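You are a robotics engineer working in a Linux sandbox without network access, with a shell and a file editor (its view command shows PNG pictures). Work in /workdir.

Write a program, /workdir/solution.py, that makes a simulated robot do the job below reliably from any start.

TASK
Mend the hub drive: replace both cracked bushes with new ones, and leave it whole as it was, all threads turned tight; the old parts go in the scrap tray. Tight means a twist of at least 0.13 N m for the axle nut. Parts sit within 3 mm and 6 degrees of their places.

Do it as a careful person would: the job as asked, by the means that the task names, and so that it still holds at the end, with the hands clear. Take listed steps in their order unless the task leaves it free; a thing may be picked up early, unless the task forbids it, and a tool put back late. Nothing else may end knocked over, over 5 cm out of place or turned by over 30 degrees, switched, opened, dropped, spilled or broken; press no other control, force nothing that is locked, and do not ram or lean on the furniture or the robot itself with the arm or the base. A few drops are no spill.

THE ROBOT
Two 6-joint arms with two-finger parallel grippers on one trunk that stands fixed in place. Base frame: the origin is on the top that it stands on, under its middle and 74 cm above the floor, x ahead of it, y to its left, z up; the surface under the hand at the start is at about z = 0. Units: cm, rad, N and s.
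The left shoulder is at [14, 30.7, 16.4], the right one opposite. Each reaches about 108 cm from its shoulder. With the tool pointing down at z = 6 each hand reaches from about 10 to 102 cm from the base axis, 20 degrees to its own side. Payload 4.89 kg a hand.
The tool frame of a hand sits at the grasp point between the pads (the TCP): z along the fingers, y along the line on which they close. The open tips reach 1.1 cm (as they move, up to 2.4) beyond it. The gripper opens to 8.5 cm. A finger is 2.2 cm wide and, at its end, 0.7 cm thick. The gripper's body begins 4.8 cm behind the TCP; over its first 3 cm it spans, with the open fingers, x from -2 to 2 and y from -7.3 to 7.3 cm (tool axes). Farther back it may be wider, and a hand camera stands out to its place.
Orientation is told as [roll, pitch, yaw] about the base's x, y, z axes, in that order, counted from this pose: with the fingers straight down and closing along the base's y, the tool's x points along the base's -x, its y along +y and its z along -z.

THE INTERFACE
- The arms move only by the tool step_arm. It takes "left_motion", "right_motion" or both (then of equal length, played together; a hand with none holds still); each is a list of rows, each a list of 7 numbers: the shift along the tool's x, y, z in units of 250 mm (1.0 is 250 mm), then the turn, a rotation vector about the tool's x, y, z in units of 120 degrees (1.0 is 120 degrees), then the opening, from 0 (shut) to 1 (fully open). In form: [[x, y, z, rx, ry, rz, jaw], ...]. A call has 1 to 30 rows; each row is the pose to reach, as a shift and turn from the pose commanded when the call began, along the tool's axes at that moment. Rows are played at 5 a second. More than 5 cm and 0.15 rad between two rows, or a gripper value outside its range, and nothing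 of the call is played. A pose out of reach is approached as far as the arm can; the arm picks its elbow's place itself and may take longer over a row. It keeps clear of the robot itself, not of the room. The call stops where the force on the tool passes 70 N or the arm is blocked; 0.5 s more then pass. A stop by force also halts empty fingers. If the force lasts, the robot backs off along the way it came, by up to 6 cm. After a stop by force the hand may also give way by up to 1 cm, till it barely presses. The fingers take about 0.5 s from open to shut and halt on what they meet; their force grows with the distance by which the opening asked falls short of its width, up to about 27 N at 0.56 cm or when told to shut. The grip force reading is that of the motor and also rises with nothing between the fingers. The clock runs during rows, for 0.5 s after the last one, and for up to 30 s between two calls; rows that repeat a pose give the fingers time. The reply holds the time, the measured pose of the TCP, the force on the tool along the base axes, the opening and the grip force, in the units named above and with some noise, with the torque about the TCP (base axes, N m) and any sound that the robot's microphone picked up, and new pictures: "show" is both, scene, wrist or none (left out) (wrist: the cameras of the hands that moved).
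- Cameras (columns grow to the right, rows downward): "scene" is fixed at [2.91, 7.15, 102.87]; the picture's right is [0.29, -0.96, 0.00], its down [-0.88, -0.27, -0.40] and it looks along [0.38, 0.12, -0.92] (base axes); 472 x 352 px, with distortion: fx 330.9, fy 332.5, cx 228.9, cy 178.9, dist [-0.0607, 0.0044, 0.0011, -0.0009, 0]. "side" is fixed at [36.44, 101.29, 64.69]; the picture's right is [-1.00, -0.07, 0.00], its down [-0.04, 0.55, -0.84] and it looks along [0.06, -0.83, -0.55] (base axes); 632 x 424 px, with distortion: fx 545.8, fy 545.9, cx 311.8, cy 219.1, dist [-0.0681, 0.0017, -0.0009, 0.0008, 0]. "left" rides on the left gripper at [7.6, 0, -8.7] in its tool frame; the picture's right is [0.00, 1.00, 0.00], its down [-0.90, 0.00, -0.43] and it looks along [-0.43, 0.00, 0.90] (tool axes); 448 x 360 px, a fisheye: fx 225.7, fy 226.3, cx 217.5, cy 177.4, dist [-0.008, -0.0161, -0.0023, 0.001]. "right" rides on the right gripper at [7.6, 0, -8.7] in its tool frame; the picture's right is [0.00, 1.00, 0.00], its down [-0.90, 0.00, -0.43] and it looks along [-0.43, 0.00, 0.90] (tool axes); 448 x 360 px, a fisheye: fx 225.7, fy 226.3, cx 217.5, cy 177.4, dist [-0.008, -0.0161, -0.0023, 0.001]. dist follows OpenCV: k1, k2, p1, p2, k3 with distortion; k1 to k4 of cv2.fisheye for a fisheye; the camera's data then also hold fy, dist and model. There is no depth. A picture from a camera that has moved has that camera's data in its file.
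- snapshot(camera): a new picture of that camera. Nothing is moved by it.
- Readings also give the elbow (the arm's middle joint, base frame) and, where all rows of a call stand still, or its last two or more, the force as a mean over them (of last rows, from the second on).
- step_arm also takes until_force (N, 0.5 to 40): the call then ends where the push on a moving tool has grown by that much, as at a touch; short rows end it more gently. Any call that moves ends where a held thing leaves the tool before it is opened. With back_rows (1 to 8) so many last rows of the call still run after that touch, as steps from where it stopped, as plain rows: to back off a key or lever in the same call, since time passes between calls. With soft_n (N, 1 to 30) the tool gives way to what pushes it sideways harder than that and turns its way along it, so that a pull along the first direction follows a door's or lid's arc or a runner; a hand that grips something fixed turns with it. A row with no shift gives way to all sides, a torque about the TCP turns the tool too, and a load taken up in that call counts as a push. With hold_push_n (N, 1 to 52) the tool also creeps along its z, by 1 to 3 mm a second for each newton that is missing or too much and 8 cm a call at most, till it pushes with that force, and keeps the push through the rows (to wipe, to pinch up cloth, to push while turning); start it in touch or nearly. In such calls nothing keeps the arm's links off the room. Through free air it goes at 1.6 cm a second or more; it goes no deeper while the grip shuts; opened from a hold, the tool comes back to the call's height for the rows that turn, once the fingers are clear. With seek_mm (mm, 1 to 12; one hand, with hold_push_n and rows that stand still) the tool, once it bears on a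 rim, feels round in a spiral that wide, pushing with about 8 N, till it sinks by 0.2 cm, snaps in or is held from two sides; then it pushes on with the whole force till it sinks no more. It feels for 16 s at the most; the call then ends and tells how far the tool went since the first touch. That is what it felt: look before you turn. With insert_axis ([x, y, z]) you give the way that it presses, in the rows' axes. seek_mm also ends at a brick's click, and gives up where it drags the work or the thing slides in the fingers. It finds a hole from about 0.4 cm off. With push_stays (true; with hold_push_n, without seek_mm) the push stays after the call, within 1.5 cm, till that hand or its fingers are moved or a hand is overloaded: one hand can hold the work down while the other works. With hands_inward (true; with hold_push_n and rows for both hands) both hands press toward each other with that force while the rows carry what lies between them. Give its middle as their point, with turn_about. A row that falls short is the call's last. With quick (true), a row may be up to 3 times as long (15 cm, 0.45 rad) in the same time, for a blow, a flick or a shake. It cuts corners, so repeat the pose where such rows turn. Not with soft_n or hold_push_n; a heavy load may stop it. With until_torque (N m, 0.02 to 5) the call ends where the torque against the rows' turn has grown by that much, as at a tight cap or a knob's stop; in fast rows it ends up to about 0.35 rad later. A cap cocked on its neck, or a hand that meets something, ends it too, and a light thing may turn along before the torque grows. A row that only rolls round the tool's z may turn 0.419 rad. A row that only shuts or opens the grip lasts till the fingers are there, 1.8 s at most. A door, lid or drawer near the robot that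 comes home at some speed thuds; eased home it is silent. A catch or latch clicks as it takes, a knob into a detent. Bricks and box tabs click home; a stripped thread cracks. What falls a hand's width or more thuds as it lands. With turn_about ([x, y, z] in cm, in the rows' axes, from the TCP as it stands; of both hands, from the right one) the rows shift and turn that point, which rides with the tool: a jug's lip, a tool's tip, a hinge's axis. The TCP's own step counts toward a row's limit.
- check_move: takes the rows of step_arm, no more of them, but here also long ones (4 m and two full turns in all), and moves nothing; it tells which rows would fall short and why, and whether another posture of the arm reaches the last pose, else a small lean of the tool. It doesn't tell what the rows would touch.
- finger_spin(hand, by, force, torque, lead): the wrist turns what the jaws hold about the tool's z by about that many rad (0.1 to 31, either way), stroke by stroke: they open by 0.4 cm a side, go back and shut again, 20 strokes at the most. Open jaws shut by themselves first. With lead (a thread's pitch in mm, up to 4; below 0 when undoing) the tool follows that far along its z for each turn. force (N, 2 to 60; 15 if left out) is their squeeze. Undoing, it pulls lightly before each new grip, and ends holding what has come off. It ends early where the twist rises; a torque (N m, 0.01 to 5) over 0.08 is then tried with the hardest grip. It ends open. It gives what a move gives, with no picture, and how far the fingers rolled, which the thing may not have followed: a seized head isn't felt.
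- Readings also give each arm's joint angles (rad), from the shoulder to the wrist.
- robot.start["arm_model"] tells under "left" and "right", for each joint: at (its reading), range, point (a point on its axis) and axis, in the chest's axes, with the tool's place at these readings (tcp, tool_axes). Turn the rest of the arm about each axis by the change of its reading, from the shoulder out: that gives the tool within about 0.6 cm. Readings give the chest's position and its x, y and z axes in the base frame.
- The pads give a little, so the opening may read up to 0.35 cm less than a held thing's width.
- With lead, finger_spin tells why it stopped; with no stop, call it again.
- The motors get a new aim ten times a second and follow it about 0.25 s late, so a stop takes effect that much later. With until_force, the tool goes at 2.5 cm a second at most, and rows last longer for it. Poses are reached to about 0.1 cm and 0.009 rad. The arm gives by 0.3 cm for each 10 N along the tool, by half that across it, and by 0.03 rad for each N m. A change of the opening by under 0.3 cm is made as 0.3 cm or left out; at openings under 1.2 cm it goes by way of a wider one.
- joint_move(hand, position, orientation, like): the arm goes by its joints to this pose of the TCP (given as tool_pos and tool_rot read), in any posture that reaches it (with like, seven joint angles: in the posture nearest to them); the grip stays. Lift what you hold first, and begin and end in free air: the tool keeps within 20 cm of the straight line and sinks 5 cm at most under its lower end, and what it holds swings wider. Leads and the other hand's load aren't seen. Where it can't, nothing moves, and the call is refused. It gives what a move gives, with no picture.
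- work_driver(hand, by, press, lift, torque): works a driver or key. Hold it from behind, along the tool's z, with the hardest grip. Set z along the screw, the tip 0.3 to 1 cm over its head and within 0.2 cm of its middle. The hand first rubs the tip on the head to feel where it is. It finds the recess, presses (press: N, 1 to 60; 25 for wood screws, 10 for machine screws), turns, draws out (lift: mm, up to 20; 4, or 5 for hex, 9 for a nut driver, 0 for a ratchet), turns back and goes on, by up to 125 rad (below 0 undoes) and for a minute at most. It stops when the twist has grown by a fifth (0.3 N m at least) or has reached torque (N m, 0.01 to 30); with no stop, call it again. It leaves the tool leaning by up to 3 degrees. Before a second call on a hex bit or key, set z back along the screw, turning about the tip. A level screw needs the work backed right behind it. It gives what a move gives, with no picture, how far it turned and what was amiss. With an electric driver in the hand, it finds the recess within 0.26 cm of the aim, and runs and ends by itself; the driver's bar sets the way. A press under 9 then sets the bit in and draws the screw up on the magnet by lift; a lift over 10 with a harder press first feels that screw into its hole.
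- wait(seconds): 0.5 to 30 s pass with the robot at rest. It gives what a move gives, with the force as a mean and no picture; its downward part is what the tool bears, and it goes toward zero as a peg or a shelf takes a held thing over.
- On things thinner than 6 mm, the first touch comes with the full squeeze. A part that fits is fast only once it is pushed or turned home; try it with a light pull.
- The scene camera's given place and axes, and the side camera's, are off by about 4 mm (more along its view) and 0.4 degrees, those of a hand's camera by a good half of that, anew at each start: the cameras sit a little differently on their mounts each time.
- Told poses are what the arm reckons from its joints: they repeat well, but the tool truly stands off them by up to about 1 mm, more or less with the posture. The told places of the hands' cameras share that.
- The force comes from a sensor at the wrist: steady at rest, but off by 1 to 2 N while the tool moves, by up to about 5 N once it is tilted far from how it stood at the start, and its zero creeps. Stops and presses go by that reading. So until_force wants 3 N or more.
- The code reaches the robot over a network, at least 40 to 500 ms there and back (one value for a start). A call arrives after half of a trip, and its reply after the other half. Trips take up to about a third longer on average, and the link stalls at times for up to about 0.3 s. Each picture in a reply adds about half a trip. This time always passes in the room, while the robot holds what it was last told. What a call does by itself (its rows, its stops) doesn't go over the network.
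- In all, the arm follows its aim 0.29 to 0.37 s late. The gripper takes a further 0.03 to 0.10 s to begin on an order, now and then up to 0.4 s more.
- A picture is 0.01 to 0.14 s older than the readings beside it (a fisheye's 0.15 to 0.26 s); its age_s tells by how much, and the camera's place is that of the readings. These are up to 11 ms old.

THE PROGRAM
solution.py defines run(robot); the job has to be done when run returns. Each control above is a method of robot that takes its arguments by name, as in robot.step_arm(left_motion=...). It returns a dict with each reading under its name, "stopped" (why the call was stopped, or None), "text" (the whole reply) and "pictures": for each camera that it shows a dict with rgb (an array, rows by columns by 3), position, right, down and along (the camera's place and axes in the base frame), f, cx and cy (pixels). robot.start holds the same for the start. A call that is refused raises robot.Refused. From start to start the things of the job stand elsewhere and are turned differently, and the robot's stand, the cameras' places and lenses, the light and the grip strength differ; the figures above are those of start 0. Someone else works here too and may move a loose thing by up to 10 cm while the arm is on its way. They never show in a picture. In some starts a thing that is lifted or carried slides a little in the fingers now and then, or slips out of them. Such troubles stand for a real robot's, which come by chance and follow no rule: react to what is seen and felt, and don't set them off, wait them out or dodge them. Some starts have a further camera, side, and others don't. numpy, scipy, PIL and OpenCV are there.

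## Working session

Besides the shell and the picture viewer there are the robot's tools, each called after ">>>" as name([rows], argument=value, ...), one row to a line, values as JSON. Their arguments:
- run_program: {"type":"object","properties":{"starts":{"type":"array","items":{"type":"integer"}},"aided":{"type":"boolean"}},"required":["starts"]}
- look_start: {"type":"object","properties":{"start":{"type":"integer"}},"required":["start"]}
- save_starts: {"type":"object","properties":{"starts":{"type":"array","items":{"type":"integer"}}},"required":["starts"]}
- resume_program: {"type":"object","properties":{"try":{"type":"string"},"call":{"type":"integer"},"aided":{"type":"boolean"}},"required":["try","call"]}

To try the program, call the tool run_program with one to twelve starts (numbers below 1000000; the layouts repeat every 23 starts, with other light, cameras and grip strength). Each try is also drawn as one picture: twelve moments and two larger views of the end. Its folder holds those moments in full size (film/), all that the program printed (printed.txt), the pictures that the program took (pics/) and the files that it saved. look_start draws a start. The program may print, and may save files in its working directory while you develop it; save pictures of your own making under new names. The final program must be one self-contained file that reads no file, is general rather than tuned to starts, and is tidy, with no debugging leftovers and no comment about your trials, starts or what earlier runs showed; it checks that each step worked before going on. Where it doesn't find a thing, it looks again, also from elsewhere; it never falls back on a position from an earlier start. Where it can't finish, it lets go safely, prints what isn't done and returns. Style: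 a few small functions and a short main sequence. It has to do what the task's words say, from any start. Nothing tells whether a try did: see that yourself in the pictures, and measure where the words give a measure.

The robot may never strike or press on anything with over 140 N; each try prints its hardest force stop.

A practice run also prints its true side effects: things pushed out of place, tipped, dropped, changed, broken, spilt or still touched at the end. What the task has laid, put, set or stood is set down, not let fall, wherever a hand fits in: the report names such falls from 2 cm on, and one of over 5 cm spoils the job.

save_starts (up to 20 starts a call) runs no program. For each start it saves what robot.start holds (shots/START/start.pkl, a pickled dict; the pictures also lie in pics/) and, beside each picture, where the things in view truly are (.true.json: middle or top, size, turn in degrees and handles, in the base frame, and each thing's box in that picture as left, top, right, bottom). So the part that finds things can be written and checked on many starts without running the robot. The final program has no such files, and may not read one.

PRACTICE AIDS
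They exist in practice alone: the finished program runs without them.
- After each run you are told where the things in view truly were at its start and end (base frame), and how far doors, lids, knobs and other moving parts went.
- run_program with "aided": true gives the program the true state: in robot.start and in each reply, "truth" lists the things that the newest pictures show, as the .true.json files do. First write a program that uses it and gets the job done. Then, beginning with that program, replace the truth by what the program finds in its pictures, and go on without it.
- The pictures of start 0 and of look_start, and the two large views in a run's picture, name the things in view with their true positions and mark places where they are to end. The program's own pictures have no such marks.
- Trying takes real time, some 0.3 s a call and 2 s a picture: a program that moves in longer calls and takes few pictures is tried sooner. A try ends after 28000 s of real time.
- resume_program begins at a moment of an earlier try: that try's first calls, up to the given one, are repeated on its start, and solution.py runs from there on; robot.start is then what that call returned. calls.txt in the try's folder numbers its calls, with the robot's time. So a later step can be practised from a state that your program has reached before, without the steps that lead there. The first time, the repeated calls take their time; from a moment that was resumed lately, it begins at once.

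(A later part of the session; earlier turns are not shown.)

```bash
cd /workdir; wc -l src/*; grep -n "fit_spacer" runs/019_start0/log.txt; grep -v " \. r \| > measure\|< measure" runs/019_start0/log.txt | cut -c1-210 | sed -n 1,215p
```

```text
  247 src/a_vision.py
  120 src/b_hand.py
  219 src/c_bench.py
  339 src/d_job.py
  925 total
425: 245   478  > fit_spacer
864: 463   874  ! fit_spacer Trouble the spacer doesn't go into its place
   0     0 > make_room
   2     5  . l [51.71, 57.95, 48.03] [0.0, 0.0, 0.0] F [-0.4, -0.2, -0.6] Tz 0.02 gap 8.53  
   3     7  . l [42.05, 42.07, 57.96] [0.0, 0.0, 0.0] F [-0.6, 0.3, 0.8] Tz 0.01 gap 8.53  
   4     9  . l [35.98, 26.97, 60.04] [0.0, 0.0, 0.0] F [-0.1, 1.1, -0.1] Tz 0.0 gap 8.53  
   4     9 > find_drive
   4     9  > survey 0.00
   6    11   . PIC 6
   6    11   . TRUE axle nut (31.5, 8.0, 13.2) -90.0 0
   6    11   . TRUE axle spacer (31.5, 8.0, 11.9) -90.0 0
   6    11   . TRUE chain sprocket (31.5, 8.0, 9.5) -90.0 0
   6    11   . TRUE new bush (18.3, 2.8, 1.2) -157.0 0
   6    11   . TRUE new bush (30.5, 18.4, 1.2) -96.0 0
   8    14   . PIC 8
   8    14   . TRUE scrap tray (30.7, 29.4, 1.8) -103.0 0
  10    16   . PIC 10
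  12    18   . PIC 12
  12    18  > calibrate Pl([31.19  7.79  9.5 ],0.00,False)
  14    22   . PIC 14
  17    29   . PIC 17
  19    33   . PIC 19
  21    37   . PIC 21
  23    41   . PIC 23
  23    41  < calibrate True
  23    41 > strip_drive
  23    41  > unscrew_nut
  23    41   > reach_onto_drive axle nut [31.46  8.    0.  ] 12.55 -1.05
  26    46    > take_hold axle nut Pl([31.46  8.   13.2 ],-0.00,False)
  27    47    < take_hold True
  27    47   < reach_onto_drive True
  61   134  > lift_off axle nut 13.30
  61   134   > reach_onto_drive axle nut [31.46  8.    0.  ] 13.30 0.34
  68   147    > take_hold axle nut Pl([31.46  8.   13.95],-0.00,False)
  69   149    < take_hold True
  69   149   < reach_onto_drive True
  70   150   > park
  70   150    > best_pose [Po([39.74 20.26  2.58],-4.00,0.00),Po([39.74 20.26  2.58],-3.74,0.00),Po([39.74 20.25  2.58],-3.48,0.00),Po([39.74 20.25  2.58],-3.21,0.00),Po([39.74 20.25  2.58],-2.95,0.00)] 0.42 ar
  71   150    < best_pose Po([39.76 20.25  2.58],0.19,0.00)
  72   153    > set_down 2.58
  76   165    < set_down True
  76   165  > lift_off spacer 11.30
  76   165   > reach_onto_drive spacer [31.46  8.    0.  ] 11.30 1.23
  83   177    > take_hold spacer Pl([31.46  8.   11.95],-0.00,False)
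  84   178    < take_hold True
  84   178   < reach_onto_drive True
  85   181   > park
  85   181    > best_pose [Po([21.22 19.53  2.66],-4.00,0.00),Po([21.21 19.52  2.66],-3.74,0.00),Po([21.21 19.51  2.66],-3.48,0.00),Po([21.21 19.5   2.66],-3.21,0.00),Po([21.21 19.49  2.66],-2.95,0.00)] 0.48 ar
  86   181    < best_pose Po([21.25 19.54  2.66],1.50,0.00)
  87   183    > set_down 2.66
  91   195    < set_down True
  91   195  > lift_off sprocket 7.70
  91   195   > reach_onto_drive sprocket [31.46  8.    0.  ] 7.70 0.45
  96   205    > take_hold sprocket Pl([31.46  8.    9.5 ],-0.00,False)
  97   207    < take_hold True
  97   207   < reach_onto_drive True
  98   212   > park
  98   212    > best_pose [Po([ 20.   -10.     4.71],-4.00,0.00),Po([ 20.   -10.     4.71],-3.74,0.00),Po([ 20.   -10.     4.71],-3.48,0.00),Po([ 20.   -10.     4.71],-3.21,0.00),Po([ 20.   -10.     4.71],-2.95
  99   212    < best_pose Po([ 20.   -10.     4.71],0.45,0.00)
 100   214    > set_down 4.71
 104   227    < set_down True
 104   227 > swap_bushes
 104   227  > find_cracked
 108   232   . PIC 108
 108   232   . TRUE axle nut (39.7, 20.3, 0.7) 41.0 0
 108   232   . TRUE axle spacer (21.2, 19.5, 0.7) -76.0 0
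 108   232   . TRUE chain sprocket (20.0, -9.9, 1.8) -90.0 0
 108   232   . TRUE cracked bush (34.0, 5.5, 7.9) -90.0 0
 108   232   . TRUE cracked bush (34.0, 10.5, 7.9) -90.0 0
 108   232   . TRUE new bush (29.0, 5.5, 7.9) -90.0 0
 108   232   . TRUE new bush (29.0, 10.5, 7.9) -90.0 0
 110   236   . PIC 110
 110   236  > scrap_bush [34.    5.45  9.1 ]
 110   236   > find_tray
 110   236    < tray_in [[30.31 28.92  0.  ],[0.22 0.98 0.  ]]
 110   236    < tray_in [[30.3  28.96  0.  ],[0.21 0.98 0.  ]]
 110   236   < find_tray [[30.3  28.96  0.  ],[0.21 0.98 0.  ]]
 110   236   > reach_onto_drive cracked bush [34.    5.45  9.1 ] 6.80 2.36
 116   248    > take_hold cracked bush Pl([34.    5.45  8.  ],-0.00,False)
 117   249    < take_hold True
 117   249   < reach_onto_drive True
 118   251   > lay_in_tray
 118   251    > best_pose [Po([30.83 31.4   4.16],-4.00,0.00),Po([30.83 31.4   4.16],-3.74,0.00),Po([30.83 31.4   4.16],-3.48,0.00),Po([30.83 31.41  4.16],-3.21,0.00),Po([30.83 31.41  4.16],-2.95,0.00)] 0.44 ar
 119   251    < best_pose Po([30.83 31.4   4.16],2.28,0.00)
 122   255    . PIC 122
 122   255    . TRUE cracked bush (30.8, 31.3, 15.9) -94.0 0
 122   255    < tray_in [[30.69 29.43  0.  ],[0.22 0.98 0.  ]]
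 122   255    > set_down 4.16
 126   267    < set_down True
 126   267  > scrap_bush [34.   10.54  9.1 ]
 126   267   > reach_onto_drive cracked bush [34.   10.54  9.1 ] 6.80 0.79
 132   280    > take_hold cracked bush Pl([34.   10.54  8.  ],-0.00,False)
 133   281    < take_hold True
 133   281   < reach_onto_drive True
 134   284   > lay_in_tray
 134   284    > best_pose [Po([30.14 27.    4.11],-4.00,-0.00),Po([30.14 27.    4.11],-3.74,-0.00),Po([30.14 26.99  4.11],-3.48,-0.00),Po([30.13 26.99  4.11],-3.21,-0.00),Po([30.13 26.99  4.11],-2.95,-0.00)] 0.
 135   284    < best_pose Po([30.16 27.    4.11],0.71,-0.00)
 138   288    . PIC 138
 138   288    . TRUE cracked bush (30.1, 27.0, 16.0) -94.0 1
 138   288    . TRUE cracked bush (30.9, 31.4, 1.6) -94.0 0
 138   288    < tray_in [[30.77 29.35  0.  ],[0.23 0.97 0.  ]]
 138   288    > set_down 4.11
 142   300    < set_down True
 142   300  > fit_bush [34.    5.45  9.1 ]
 142   300   > fit_part new bush [34.    5.45  9.1 ] 8.00 fn fn
 142   300    > bring new bush [34.    5.45  9.1 ] 8.00 fn
 142   300     > fetch new bush
 142   300      > pick new bush
 142   300       > find new bush
 142   300        > seen new bush [view,view,view,view] [31.46  8.    0.  ]
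 142   300        < seen [Pl([30.14 18.24  1.2 ],0.00,False),Pl([17.95  2.6   1.2 ],0.00,False)]
 142   300        > best_pose [Po([30.14 18.24  3.2 ],-4.97,0),Po([30.3  18.84  3.2 ],-4.97,0.30),Po([29.98 17.65  3.2 ],-4.97,-0.30),Po([30.14 18.24  3.2 ],-4.71,0),Po([30.14 18.86  3.2 ],-4.71,0.30)] 0.50 arr
 143   300        < best_pose Po([30.14 18.86  3.2 ],1.57,0.30)
 147   306        . PIC 147
 147   306        . TRUE cracked bush (30.2, 27.0, 1.6) -94.0 0
 147   306        > seen new bush [view] [30.14 18.24  1.2 ]
 147   306        < seen [Pl([18.31  2.9   1.2 ],0.00,False)]
 147   306       < find Pl([18.31  2.9   1.2 ],0.00,False)
 147   306       > best_pose [Po([18.31  2.9   3.2 ],-4.97,0),Po([18.47  3.5   3.2 ],-4.97,0.30),Po([18.15  2.3   3.2 ],-4.97,-0.30),Po([18.31  2.9   3.2 ],-4.71,0),Po([18.31  3.52  3.2 ],-4.71,0.30)] 0.50 arr
 148   306       < best_pose Po([18.31  2.9   3.2 ],0.52,0)
 151   314       . PIC 151
 151   314       fit new bush [Pl([18.25  2.8   1.2 ],-0.06,False),0.93] from Pl([18.31  2.9   1.2 ],0.00,False)
 153   318       > take_hold new bush Pl([18.25  2.8   1.2 ],-0.06,False)
 154   319       < take_hold True
 154   319      < pick True
 156   326     > has_slid
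 157   326      . PIC 157
 157   326      . TRUE new bush (34.0, 5.6, 16.0) -52.0 0
 157   326      fit new bush [Pl([34.11  5.62 16.04],1.77,False),0.79] from Pl([34.04  5.59 16.04],1.77,False)
 157   326     < has_slid False
 157   326    < bring Po([34.01  5.44 11.19],2.36,0.00)
 157   326    > feel_in Po([34.01  5.44 11.19],2.36,0.00) 0.60 7
 184   368    < feel_in True
 185   370    > press_home [34.    5.45  9.1 ] 9.10 0.00
 190   379    < press_home True
 190   379  > fit_bush [34.   10.54  9.1 ]
 190   379   > fit_part new bush [34.   10.54  9.1 ] 8.00 fn fn
 190   379    > bring new bush [34.   10.54  9.1 ] 8.00 fn
 190   379     > fetch new bush
 190   379      > pick new bush
 190   379       > find new bush
 190   379        > seen new bush [] [31.46  8.    0.  ]
 190   379        < seen []
 190   379        > survey 0.00
 194   388         . PIC 194
 194   388         . TRUE new bush (34.0, 5.4, 7.9) -53.0 0
 196   391         . PIC 196
 198   393         . PIC 198
 200   395         . PIC 200
 200   395        > seen new bush [view,view,view,view] [31.46  8.    0.  ]
 200   395        < seen [Pl([30.46 18.47  1.2 ],0.00,False)]
 200   395        > best_pose [Po([30.46 18.47  3.2 ],-4.97,0),Po([30.62 19.07  3.2 ],-4.97,0.30),Po([30.3  17.87  3.2 ],-4.97,-0.30),Po([30.46 18.47  3.2 ],-4.71,0),Po([30.46 19.09  3.2 ],-4.71,0.30)] 0.50 arr
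 201   395        < best_pose Po([30.46 18.47  3.2 ],-1.57,0)
 204   401        . PIC 204
 204   401        > seen new bush [view] [30.46 18.47  1.2 ]
 204   401        < seen [Pl([30.44 18.44  1.2 ],0.00,False)]
 204   401       < find Pl([30.44 18.44  1.2 ],0.00,False)
 204   401       > best_pose [Po([30.44 18.44  3.2 ],-4.97,0),Po([30.6  19.04  3.2 ],-4.97,0.30),Po([30.28 17.85  3.2 ],-4.97,-0.30),Po([30.44 18.44  3.2 ],-4.71,0),Po([30.44 19.06  3.2 ],-4.71,0.30)] 0.50 arr
 205   401       < best_pose Po([30.44 18.44  3.2 ],-1.57,0)
 208   408       . PIC 208
 208   408       fit new bush [Pl([30.43 18.44  1.2 ],0.02,False),0.95] from Pl([30.44 18.44  1.2 ],0.00,False)
 210   412       > take_hold new bush Pl([30.43 18.44  1.2 ],0.02,False)
 211   413       < take_hold True
 211   413      < pick True
 213   420     > has_slid
 214   420      . PIC 214
 214   420      . TRUE new bush (34.0, 10.6, 16.0) 38.0 0
 214   420      fit new bush [Pl([33.88 10.61 16.05],2.37,False),0.79] from Pl([34.02 10.57 16.05],2.37,False)
 214   420     < has_slid False
 214   420    < bring Po([33.98 10.52 11.2 ],0.79,0.00)
 214   420    > feel_in Po([33.98 10.52 11.2 ],0.79,0.00) 0.60 7
 219   431    < feel_in True
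 220   432    > press_home [34.   10.54  9.1 ] 9.10 0.00
 225   441    < press_home True
 225   441 > build_drive
 225   441  > fit_sprocket
 225   441   > fit_part sprocket [31.46  8.    0.  ] 12.05 fn fn
 225   441    > bring sprocket [31.46  8.    0.  ] 12.05 fn
 225   441     > fetch sprocket
 225   441      > pick sprocket
 225   441       > find sprocket
 225   441        > best_pose [Po([ 20.   -10.     4.75],-4.98,0),Po([20.24 -9.12  4.75],-4.98,0.30),Po([ 19.76 -10.88   4.75],-4.98,-0.30),Po([ 20.   -10.     4.75],-4.72,0),Po([20.   -9.09  4.75],-4.72,0.30)]
 226   441        < best_pose Po([ 20.   -10.     4.75],0.78,0)
 229   445        . PIC 229
 229   445        . TRUE new bush (34.0, 10.5, 7.9) 38.0 0
 229   445        > seen sprocket [view] [ 20.  -10.    1.8]
 229   445        < seen [Pl([19.96 -9.95  1.8 ],0.00,False)]
 229   445       < find Pl([19.96 -9.95  1.8 ],0.00,False)
 229   445       > best_pose [Po([19.96 -9.95  4.75],-4.97,0),Po([20.2  -9.07  4.75],-4.97,0.30),Po([ 19.73 -10.84   4.75],-4.97,-0.30),Po([19.96 -9.95  4.75],-4.71,0),Po([19.96 -9.04  4.75],-4.71,0.30)] 0.70 a
 230   445       < best_pose Po([19.96 -9.95  4.75],0.79,0)
 233   452       . PIC 233
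 233   452       fit sprocket [Pl([20.01 -9.94  1.8 ],0.00,False),0.93] from Pl([19.96 -9.95  1.8 ],0.00,False)
 235   455       > take_hold sprocket Pl([20.01 -9.94  1.8 ],0.00,False)
 236   457       < take_hold True
 236   457      < pick True
 238   462     > has_slid
 239   462      . PIC 239
 239   462      . TRUE chain sprocket (31.5, 8.0, 16.6) -90.0 0
 239   462      fit sprocket [Pl([31.5   8.03 16.6 ],-0.00,False),0.74] from Pl([31.53  8.08 16.6 ],-0.00,False)
 239   462     < has_slid False
 239   462    < bring Po([31.5   8.04 16.82],0.79,0.00)
 239   462    > feel_in Po([31.5   8.04 16.82],0.79,0.00) 1.50 8
 242   470    < feel_in True
 245   478  > fit_spacer
 245   478   > fit_part spacer [31.46  8.    0.  ] 13.85 fn fn
 245   478    > bring spacer [31.46  8.    0.  ] 13.85 fn
 245   478     > fetch spacer
 245   478      > pick spacer
 245   478       > find spacer
 245   478        > best_pose [Po([21.25 19.5   2.65],-4.71,0),Po([21.25 20.16  2.77],-4.71,0.30),Po([21.25 18.84  2.77],-4.71,-0.30),Po([21.25 19.5   2.65],-4.45,0),Po([21.08 20.13  2.77],-4.45,0.30)] 0.48 arr
 246   478        < best_pose Po([21.25 19.5   2.65],1.31,0)
 250   483        . PIC 250
 250   483        > seen spacer [view] [21.25 19.5   0.65]
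 250   483        < seen [Pl([21.25 19.59  0.65],0.00,False)]
 250   483       < find Pl([21.25 19.59  0.65],0.26,False)
 250   483       > best_pose [Po([21.25 19.59  2.65],-4.71,0),Po([21.25 20.24  2.77],-4.71,0.30),Po([21.25 18.93  2.77],-4.71,-0.30),Po([21.25 19.59  2.65],-4.45,0),Po([21.09 20.22  2.77],-4.45,0.30)] 0.48 arr
 251   483       < best_pose Po([21.25 19.59  2.65],1.31,0)
```

```bash
cd /workdir && cat > dev/calls.sh <<'E'
#!/bin/bash
awk -v a=$2 -v b=$3 '$1>=a && $1<=b' runs/$1/log.txt | grep -v "measure\|best_pose \[" | sed 's/STOP stopped in row/ST/; s/(right hand): the force on the tool changed.*//' | cut -c1-${4:-170}
E
chmod +x dev/calls.sh; dev/calls.sh 019_start0 24 34; echo; dev/calls.sh 019_start0 54 76; echo; dev/calls.sh 019_start0 149 190
```

```text
  24    42    . r [31.23, 4.28, 17.23] [0.004, 0.004, -1.567] F [0.4, 0.7, 0.1] Tz -0.01 gap 3.55  
  25    44    . r [31.49, 7.97, 17.26] [-0.004, -0.002, -1.045] F [0.9, -0.2, 0.8] Tz 0.0 gap 3.55  
  26    46    . r [31.47, 7.98, 15.18] [-0.004, -0.002, -1.047] F [-0.1, 1.1, 0.6] Tz 0.01 gap 3.52 {'until_force': 6} 
  26    46    > take_hold axle nut Pl([31.46  8.   13.2 ],-0.00,False)
  27    47     . r [31.49, 7.99, 15.19] [-0.002, -0.002, -1.047] F [1.7, 1.8, 0.7] Tz 0.02 gap 1.88  
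  27    47    < take_hold True
  27    47   < reach_onto_drive True
  28    51   . r [31.49, 7.97, 15.28] [-0.002, -0.001, -2.807] F [0.2, 0.0, 3.0] Tz -0.01 gap 1.88  
  29    52   . r [31.48, 7.99, 15.18] [-0.002, -0.001, -2.807] F [-0.3, 1.0, 0.5] Tz 0.01 gap 2.92  
  30    55   . r [31.48, 8.0, 15.18] [-0.003, 0.002, -1.761] F [-0.2, 0.2, 0.1] Tz 0.0 gap 2.92  
  31    57   . r [31.49, 8.0, 15.19] [0.0, -0.003, -1.76] F [-0.1, 0.7, 0.3] Tz -0.01 gap 1.88  
  32    61   . r [31.51, 7.98, 15.29] [0.0, -0.002, -2.81] F [0.3, 0.2, -2.5] Tz 0.02 gap 1.88  
  33    63   . r [31.48, 7.99, 15.38] [0.0, -0.002, -2.81] F [0.6, 0.2, 0.7] Tz 0.01 gap 2.92  
  34    67   . r [31.48, 7.98, 15.35] [0.0, -0.005, -1.761] F [0.1, 0.6, 0.3] Tz 0.01 gap 2.92  

  54   116   . r [31.51, 7.96, 15.89] [0.002, -0.005, -1.763] F [0.3, 0.4, -0.2] Tz 0.0 gap 2.92  
  55   117   . r [31.5, 7.96, 15.89] [0.002, -0.005, -1.763] F [-0.3, 0.5, 0.3] Tz 0.0 gap 1.88  
  56   121   . r [31.5, 8.01, 15.93] [0.0, 0.0, -2.801] F [0.6, 0.7, 0.3] Tz 0.0 gap 1.88  
  57   122   . r [31.5, 8.01, 15.93] [0.0, 0.0, -2.803] F [0.5, 0.5, 0.0] Tz 0.0 gap 2.92  
  58   126   . r [31.5, 8.01, 15.9] [-0.003, -0.001, -1.754] F [0.2, 1.0, 0.5] Tz -0.01 gap 2.92  
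  59   127   . r [31.5, 8.01, 15.9] [-0.003, -0.001, -1.754] F [0.2, 1.0, 0.7] Tz -0.01 gap 1.88  
  60   130   . r [31.48, 8.0, 15.9] [0.002, 0.002, -2.804] F [-0.1, 0.4, 1.0] Tz -0.01 gap 1.88  
  61   134   . r [31.47, 7.97, 16.9] [0.002, 0.002, -2.805] F [0.2, 0.3, -0.3] Tz -0.01 gap 1.88 {'until_force': 5} 
  61   134  > lift_off axle nut 13.30
  61   134   > reach_onto_drive axle nut [31.46  8.    0.  ] 13.30 0.34
  62   135    . r [31.5, 7.99, 17.25] [0.002, 0.002, -2.805] F [-0.2, -0.1, -1.4] Tz -0.01 gap 1.88  
  63   136    . r [31.5, 7.99, 17.25] [0.002, 0.002, -2.805] F [-0.4, -0.1, -1.1] Tz -0.02 gap 3.65  
  64   142    . r [31.49, 8.0, 17.21] [-0.002, 0.002, 0.712] F [0.7, 0.0, -0.2] Tz -0.01 gap 3.65  
  65   143    . r [31.4, 7.97, 17.3] [-0.002, 0.002, 0.333] F [0.6, 1.1, 0.1] Tz -0.01 gap 3.65  
  66   145    . r [31.4, 7.97, 15.88] [-0.002, 0.002, 0.335] F [-0.1, -0.1, -0.2] Tz 0.0 gap 3.65 {'until_force': 6} 
  67   146    . r [31.41, 7.98, 15.89] [-0.002, 0.002, 0.335] F [0.0, -0.2, -0.1] Tz 0.0 gap 3.65  
  68   147    . r [31.48, 8.0, 15.87] [-0.002, 0.002, 0.335] F [0.1, 0.0, -0.5] Tz 0.0 gap 3.65  
  68   147    > take_hold axle nut Pl([31.46  8.   13.95],-0.00,False)
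  69   149     . r [31.48, 7.99, 15.88] [-0.002, 0.002, 0.335] F [0.2, 0.0, 0.1] Tz -0.01 gap 1.88  
  69   149    < take_hold True
  69   149   < reach_onto_drive True
  70   150   . r [31.49, 8.01, 17.49] [-0.002, 0.002, 0.335] F [-0.1, 0.1, -0.4] Tz -0.02 gap 1.88 {'until_force': 25} 
  70   150   > park
  71   150    < best_pose Po([39.76 20.25  2.58],0.19,0.00)
  72   153    . r [39.72, 20.32, 17.44] [0.002, 0.003, 0.187] F [-0.3, -1.0, 0.2] Tz -0.01 gap 1.88  
  72   153    > set_down 2.58
  73   159     . r [39.74, 20.32, 3.8] [0.002, 0.003, 0.187] F [0.9, 0.2, 0.2] Tz -0.01 gap 1.88 {'until_force': 6} 
  74   162     . r [39.75, 20.33, 2.58] [0.002, 0.003, 0.187] F [0.5, 0.4, 0.5] Tz 0.01 gap 1.88 {'until_force': 4} ST 12 
  75   163     . r [39.74, 20.33, 2.57] [0.002, 0.003, 0.187] F [0.1, 0.1, 0.3] Tz 0.01 gap 3.65  
  76   165     . r [39.71, 20.33, 4.9] [0.002, 0.003, 0.187] F [0.1, 0.4, 0.6] Tz -0.03 gap 3.65  
  76   165    < set_down True
  76   165  > lift_off spacer 11.30
  76   165   > reach_onto_drive spacer [31.46  8.    0.  ] 11.30 1.23

 149   309       . r [18.32, 2.92, 17.18] [-0.004, -0.002, 0.52] F [1.0, 0.3, 0.1] Tz 0.01 gap 4.28  
 150   314       . r [18.28, 2.96, 6.44] [-0.004, 0.0, 0.522] F [0.7, 0.3, 0.0] Tz 0.0 gap 4.28 {'until_force': 6} 
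 151   314       . PIC 151
 151   314       fit new bush [Pl([18.25  2.8   1.2 ],-0.06,False),0.93] from Pl([18.31  2.9   1.2 ],0.00,False)
 152   315       . r [18.23, 2.84, 6.45] [-0.004, -0.002, 0.522] F [0.6, 0.1, 0.5] Tz 0.0 gap 4.28  
 153   318       . r [18.24, 2.78, 3.18] [-0.004, -0.002, 0.522] F [0.3, 0.1, 0.3] Tz 0.01 gap 4.28 {'until_force': 6} 
 153   318       > take_hold new bush Pl([18.25  2.8   1.2 ],-0.06,False)
 154   319        . r [18.24, 2.78, 3.19] [-0.004, 0.0, 0.522] F [0.4, 0.2, 1.1] Tz 0.0 gap 2.2  
 154   319       < take_hold True
 154   319      < pick True
 155   322     . r [18.26, 2.66, 18.01] [-0.004, 0.0, 0.522] F [0.5, -0.3, 0.0] Tz -0.01 gap 2.2  
 156   326     . r [34.06, 5.57, 18.03] [-0.002, -0.007, 2.355] F [0.0, 0.7, -0.7] Tz 0.01 gap 2.2  
 156   326     > has_slid
 157   326      . PIC 157
 157   326      . TRUE new bush (34.0, 5.6, 16.0) -52.0 0
 157   326      fit new bush [Pl([34.11  5.62 16.04],1.77,False),0.79] from Pl([34.04  5.59 16.04],1.77,False)
 157   326     < has_slid False
 157   326    < bring Po([34.01  5.44 11.19],2.36,0.00)
 157   326    > feel_in Po([34.01  5.44 11.19],2.36,0.00) 0.60 7
 158   330     . r [34.05, 5.58, 11.49] [-0.002, -0.007, 2.353] F [0.7, 0.3, -0.1] Tz 0.01 gap 2.2 {'until_force': 7} 
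 159   331     . r [34.02, 5.39, 11.47] [-0.002, -0.007, 2.353] F [0.7, 0.3, 0.0] Tz 0.01 gap 2.2  
 160   332     . r [34.02, 5.39, 11.47] [-0.002, -0.007, 2.353] F [0.6, 0.3, 0.0] Tz 0.01 gap 2.2  
 161   333     . r [34.0, 5.47, 11.54] [-0.002, -0.007, 2.353] F [0.7, 0.3, -0.7] Tz 0.01 gap 2.2  
 162   336     . r [34.02, 5.45, 11.12] [-0.002, -0.007, 2.353] F [0.8, -0.8, 0.7] Tz 0.01 gap 2.2 {'until_force': 7} ST 9 
 163   337     . r [33.99, 5.45, 11.6] [-0.002, -0.007, 2.353] F [1.4, 0.2, -0.5] Tz -0.01 gap 2.2  
 164   338     . r [34.12, 5.47, 11.5] [-0.002, -0.007, 2.353] F [0.5, -0.3, -0.6] Tz -0.01 gap 2.2  
 165   340     . r [34.12, 5.44, 11.01] [-0.002, -0.005, 2.353] F [0.6, -0.9, -0.3] Tz 0.02 gap 2.2 {'until_force': 7} ST 10 
 166   342     . r [34.12, 5.46, 11.64] [-0.002, -0.007, 2.352] F [1.1, 0.0, -0.3] Tz -0.01 gap 2.2  
 167   343     . r [34.12, 5.46, 11.57] [-0.002, -0.007, 2.352] F [1.0, 0.0, -0.3] Tz 0.0 gap 2.2  
 168   344     . r [34.07, 5.57, 11.54] [-0.002, -0.007, 2.352] F [1.3, -0.3, -0.1] Tz 0.01 gap 2.2  
 169   345     . r [34.07, 5.58, 11.44] [-0.002, -0.007, 2.352] F [0.9, -0.6, -0.6] Tz 0.01 gap 2.2  
 170   346     . r [34.02, 5.45, 11.51] [-0.002, -0.007, 2.352] F [1.2, 0.1, -0.7] Tz 0.01 gap 2.2  
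 171   349     . r [34.06, 5.44, 11.04] [-0.002, -0.005, 2.353] F [1.6, -0.7, -0.5] Tz 0.03 gap 2.2 {'until_force': 7} ST 10 
 172   350     . r [34.05, 5.44, 11.68] [-0.001, -0.007, 2.353] F [0.6, 0.1, -0.1] Tz 0.02 gap 2.2  
 173   351     . r [33.98, 5.53, 11.49] [-0.001, -0.007, 2.353] F [0.0, -0.1, 0.3] Tz 0.01 gap 2.2  
 174   354     . r [33.98, 5.54, 11.12] [-0.001, -0.007, 2.353] F [0.5, -0.3, 0.2] Tz 0.02 gap 2.2 {'until_force': 7} ST 9 
 175   355     . r [33.99, 5.54, 11.61] [-0.001, -0.007, 2.353] F [-0.1, -0.1, -0.1] Tz -0.01 gap 2.2  
 176   356     . r [33.88, 5.49, 11.49] [-0.001, -0.007, 2.353] F [-0.2, 0.2, -0.6] Tz 0.0 gap 2.2  
 177   357     . r [33.92, 5.42, 11.48] [-0.001, -0.007, 2.353] F [0.0, 0.4, 0.0] Tz 0.0 gap 2.2  
 178   360     . r [33.94, 5.42, 11.08] [-0.001, -0.007, 2.353] F [0.1, 0.4, -0.2] Tz 0.01 gap 2.2 {'until_force': 7} ST 9 
 179   361     . r [33.92, 5.42, 11.7] [-0.001, -0.007, 2.353] F [0.1, 0.1, 0.2] Tz 0.01 gap 2.2  
 180   362     . r [33.94, 5.29, 11.49] [-0.001, -0.007, 2.353] F [0.2, 0.3, -0.4] Tz 0.01 gap 2.2  
 181   363     . r [33.97, 5.42, 11.48] [-0.001, -0.007, 2.353] F [0.2, -0.2, -0.1] Tz 0.01 gap 2.2  
 182   364     . r [33.97, 5.42, 11.48] [-0.001, -0.007, 2.353] F [0.0, -0.2, -0.1] Tz 0.01 gap 2.2  
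 183   366     . r [34.03, 5.32, 11.46] [-0.001, -0.007, 2.353] F [0.1, -0.1, -0.4] Tz 0.01 gap 2.2  
 184   368     . r [34.04, 5.31, 10.77] [-0.002, -0.005, 2.353] F [2.1, -1.2, 2.4] Tz 0.02 gap 2.2 {'until_force': 7} 
 184   368    < feel_in True
 185   370    . r [34.01, 5.3, 10.62] [-0.004, -0.005, 2.361] F [0.3, 0.4, 0.8] Tz 0.02 gap 3.73  
 185   370    > press_home [34.    5.45  9.1 ] 9.10 0.00
 186   371     . r [33.98, 5.28, 13.02] [-0.004, -0.005, 2.361] F [0.7, -0.4, -0.8] Tz 0.0 gap 3.73  
 187   372     . r [33.97, 5.29, 13.01] [-0.004, -0.005, 2.361] F [0.6, -0.4, -0.6] Tz -0.01 gap 0.0  
 188   374     . r [34.02, 5.49, 12.99] [-0.004, -0.005, 2.361] F [0.3, -0.3, -0.8] Tz 0.0 gap 0.0  
 189   378     . r [33.99, 5.53, 11.46] [-0.004, -0.004, 2.361] F [-0.1, 0.7, 3.2] Tz 0.01 gap 0.0 {'until_force': 14} ST 16 
 190   379     . r [34.04, 5.45, 17.17] [-0.004, -0.005, 2.361] F [0.5, -0.1, -0.1] Tz 0.0 gap 0.0  
 190   379    < press_home True
 190   379  > fit_bush [34.   10.54  9.1 ]
 190   379   > fit_part new bush [34.   10.54  9.1 ] 8.00 fn fn
 190   379    > bring new bush [34.   10.54  9.1 ] 8.00 fn
 190   379     > fetch new bush
 190   379      > pick new bush
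 190   379       > find new bush
 190   379        > seen new bush [] [31.46  8.    0.  ]
 190   379        < seen []
 190   379        > survey 0.00
```

```bash
cd /workdir && grep -n "feel_in\|fit .* from\|TRUE new" runs/019_start6/log.txt | cut -c1-150 | head -50; dev/calls.sh 019_start0 239 268
```

```text
14:   7    13   . TRUE new bush (22.6, -19.5, 1.2) -106.0 0
15:   7    13   . TRUE new bush (45.3, 3.1, 1.2) -101.0 0
161: 105   257   . TRUE new bush (29.0, 5.5, 7.9) -90.0 0
162: 105   257   . TRUE new bush (29.0, 10.5, 7.9) -90.0 0
254: 145   345       fit new bush [Pl([45.23  3.09  1.2 ],-0.01,False),0.92] from Pl([45.25  3.06  1.2 ],0.00,False)
265: 151   360      . TRUE new bush (33.9, 5.5, 16.0) 20.0 0
266: 151   360      fit new bush [Pl([33.98  5.57 16.  ],2.09,False),0.71] from Pl([33.92  5.45 16.  ],2.09,False)
269: 151   360    > feel_in Po([33.95  5.46 11.21],2.36,0.00) 0.60 7
276: 157   373    < feel_in True
298: 167   395         . TRUE new bush (34.0, 5.5, 7.9) 20.0 0
325: 181   418       fit new bush [Pl([ 22.55 -19.49   1.2 ],0.03,False),0.94] from Pl([ 22.55 -19.49   1.2 ],0.00,False)
336: 187   431      . TRUE new bush (34.0, 10.6, 15.9) -60.0 1
337: 187   431      fit new bush [Pl([34.02 10.52 15.93],0.82,False),0.73] from Pl([33.94 10.58 15.93],0.82,False)
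340: 187   431    > feel_in Po([33.96 10.52 11.22],0.78,-0.00) 0.60 7
347: 193   444    < feel_in True
368: 203   461        . TRUE new bush (34.1, 10.6, 7.9) -59.0 0
378: 207   469       fit sprocket [Pl([16.48 -7.69  1.8 ],0.00,False),0.92] from Pl([16.46 -7.68  1.8 ],0.00,False)
390: 213   482      fit sprocket [Pl([31.45  8.05 16.5 ],0.00,False),0.70] from Pl([31.45  8.06 16.5 ],0.00,False)
393: 213   482    > feel_in Po([31.46  8.02 16.83],0.79,0.00) 1.50 8
400: 219   495    < feel_in True
426: 231   519       fit spacer [Pl([43.71 17.7   0.65],0.85,False),0.97] from Pl([43.74 17.65  0.65],0.79,False)
438: 237   531      fit spacer [Pl([31.41  8.02 15.3 ],0.86,False),0.94] from Pl([31.4   8.01 15.3 ],0.86,False)
441: 237   531    > feel_in Po([31.43  8.   16.59],1.60,0.00) 0.80 5
448: 243   542    < feel_in True
482: 259   576       fit spacer [Pl([20.07  7.91  0.65],-0.84,False),0.97] from Pl([19.95  7.92  0.65],-0.79,False)
494: 265   587      fit spacer [Pl([31.46  8.11 15.39],-0.83,False),0.95] from Pl([31.42  8.11 15.39],-0.83,False)
497: 265   587    > feel_in Po([31.41  7.99 16.52],0.00,-0.00) 0.80 5
503: 270   597    < feel_in True
537: 286   634       fit spacer [Pl([42.93  6.55  0.65],1.89,False),0.93] from Pl([42.95  6.51  0.65],1.83,False)
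549: 292   645      fit spacer [Pl([31.56  8.13 15.58],1.87,False),0.91] from Pl([31.48  8.08 15.58],1.87,False)
552: 292   645    > feel_in Po([31.45  7.97 16.42],2.60,0.00) 0.80 5
571: 310   678    < feel_in True
605: 326   710       fit spacer [Pl([42.9  13.81  0.65],2.94,False),0.91] from Pl([42.98 13.82  0.65],2.88,False)
617: 332   722      fit spacer [Pl([31.54  7.92 15.49],2.94,False),0.92] from Pl([31.48  7.9  15.49],2.94,False)
620: 332   722    > feel_in Po([31.41  7.98 16.56],3.40,0.00) 0.80 5
689: 400   838    < feel_in True
723: 416   870       fit spacer [Pl([43.02  6.57  0.65],2.68,False),0.93] from Pl([43.07  6.56  0.65],2.62,False)
735: 422   882      fit spacer [Pl([31.5   8.03 15.5 ],2.67,False),0.92] from Pl([31.44  8.   15.5 ],2.67,False)
738: 422   882    > feel_in Po([31.43  7.98 16.52],2.60,0.00) 0.80 5
756: 439   913    < feel_in True
790: 455   945       fit spacer [Pl([42.94 14.18  0.65],3.73,False),0.90] from Pl([43.04 14.19  0.65],3.67,False)
802: 461   956      fit spacer [Pl([31.48  7.97 15.51],3.72,False),0.91] from Pl([31.37  7.96 15.51],3.72,False)
805: 461   956    > feel_in Po([31.37  7.97 16.48],3.40,0.00) 0.80 5
865: 520  1061    < feel_in True
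 239   462      . PIC 239
 239   462      . TRUE chain sprocket (31.5, 8.0, 16.6) -90.0 0
 239   462      fit sprocket [Pl([31.5   8.03 16.6 ],-0.00,False),0.74] from Pl([31.53  8.08 16.6 ],-0.00,False)
 239   462     < has_slid False
 239   462    < bring Po([31.5   8.04 16.82],0.79,0.00)
 239   462    > feel_in Po([31.5   8.04 16.82],0.79,0.00) 1.50 8
 240   465     . r [31.53, 8.06, 17.1] [-0.002, 0.0, 0.784] F [0.3, 1.2, -4.7] Tz 0.02 gap 4.05 {'until_force': 8} 
 241   466     . r [31.53, 8.05, 17.11] [-0.002, 0.0, 0.784] F [0.4, 1.0, -4.5] Tz 0.02 gap 4.05  
 242   470     . r [31.52, 8.05, 15.37] [-0.002, 0.0, 0.784] F [0.5, 0.1, -4.6] Tz 0.03 gap 4.05 {'until_force': 8} 
 242   470    < feel_in True
 243   472    . r [31.52, 8.05, 15.37] [-0.002, 0.0, 0.784] F [0.5, 0.2, -4.5] Tz 0.03 gap 4.05  
 244   477    . r [31.53, 8.06, 12.42] [-0.002, 0.0, 0.784] F [0.5, 1.0, -2.5] Tz 0.01 gap 4.05 {'until_force': 8} ST 24 
 245   478    . r [31.53, 8.06, 12.42] [-0.002, 0.0, 0.784] F [0.3, 0.6, 0.1] Tz 0.03 gap 5.92  
 245   478  > fit_spacer
 245   478   > fit_part spacer [31.46  8.    0.  ] 13.85 fn fn
 245   478    > bring spacer [31.46  8.    0.  ] 13.85 fn
 245   478     > fetch spacer
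 245   478      > pick spacer
 245   478       > find spacer
 246   478        < best_pose Po([21.25 19.5   2.65],1.31,0)
 247   480        . r [31.51, 8.05, 17.27] [-0.002, 0.0, 0.784] F [-0.3, 0.6, -0.7] Tz 0.0 gap 5.92  
 248   482        . r [21.24, 19.49, 17.22] [0.002, 0.0, 1.309] F [1.1, 0.8, 0.1] Tz 0.01 gap 5.92  
 249   483        . r [21.26, 19.47, 17.22] [0.002, 0.0, 1.309] F [1.2, 0.5, 0.2] Tz 0.01 gap 4.12  
 250   483        . PIC 250
 250   483        > seen spacer [view] [21.25 19.5   0.65]
 250   483        < seen [Pl([21.25 19.59  0.65],0.00,False)]
 250   483       < find Pl([21.25 19.59  0.65],0.26,False)
 251   483       < best_pose Po([21.25 19.59  2.65],1.31,0)
 252   485       . r [21.31, 19.58, 17.32] [0.002, 0.0, 1.309] F [0.4, 0.2, 0.2] Tz 0.01 gap 4.12  
 253   490       . r [21.31, 19.65, 5.86] [0.002, 0.0, 1.309] F [0.3, 0.4, 0.1] Tz 0.03 gap 4.12 {'until_force': 6} 
 254   490       . PIC 254
 254   490       fit spacer [Pl([21.27 19.61  0.65],0.20,False),0.97] from Pl([21.25 19.59  0.65],0.26,False)
 255   492       . r [21.23, 19.6, 5.76] [0.002, 0.0, 1.309] F [1.3, -0.1, -0.1] Tz 0.03 gap 4.12  
 256   494       . r [21.24, 19.61, 2.73] [0.002, 0.0, 1.309] F [1.2, -0.3, 0.6] Tz 0.03 gap 4.12 {'until_force': 6} 
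 256   494       > take_hold spacer Pl([21.27 19.61  0.65],0.20,False)
 257   495        . r [21.24, 19.61, 2.74] [0.002, 0.0, 1.309] F [0.8, 0.0, 1.7] Tz 0.02 gap 2.4  
 257   495       < take_hold True
 257   495      < pick True
 258   498     . r [21.19, 19.58, 17.48] [0.002, 0.0, 1.309] F [0.3, 0.5, -0.9] Tz 0.0 gap 2.4  
 259   500     . r [31.52, 8.01, 17.51] [-0.007, 0.002, 1.3] F [0.2, 0.1, -0.8] Tz 0.01 gap 2.4  
 259   500     > has_slid
 260   500      . PIC 260
 260   500      . TRUE axle spacer (31.5, 7.9, 15.4) -76.0 0
 260   500      fit spacer [Pl([31.49  7.94 15.42],0.19,False),0.94] from Pl([31.54  8.01 15.42],0.19,False)
 260   500     < has_slid False
 260   500    < bring Po([31.46  7.99 16.59],1.30,0.00)
 260   500    > feel_in Po([31.46  7.99 16.59],1.30,0.00) 0.80 5
 261   501     . r [31.5, 8.0, 16.9] [-0.005, 0.002, 1.3] F [0.9, 0.3, -0.4] Tz 0.01 gap 2.4 {'until_force': 5} 
 262   502     . r [31.41, 7.99, 16.89] [-0.005, 0.002, 1.3] F [0.5, 0.8, -0.5] Tz 0.01 gap 2.4  
 263   504     . r [31.42, 7.99, 16.88] [-0.005, 0.002, 1.3] F [0.6, 0.9, -0.5] Tz 0.01 gap 2.4  
 264   505     . r [31.51, 8.01, 16.87] [-0.005, 0.002, 1.3] F [0.2, 0.7, -0.8] Tz 0.01 gap 2.4  
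 265   506     . r [31.5, 8.01, 16.87] [-0.005, 0.002, 1.3] F [0.3, 0.8, -0.7] Tz 0.01 gap 2.4  
 266   509     . r [31.49, 8.05, 15.84] [-0.005, 0.002, 1.3] F [0.4, 0.5, 0.9] Tz 0.02 gap 2.4 {'until_force': 5} 
 266   509    < feel_in True
 266   509    > set_down 14.04 0.30
 267   510     . r [31.5, 8.03, 15.3] [-0.005, -0.002, 1.3] F [1.0, 2.3, 1.2] Tz 0.03 gap 2.4 {'until_force': 6} 
 267   510    < set_down False
 267   510    > park
 268   510     < best_pose Po([19.74  8.    2.74],0.19,0.00)
```

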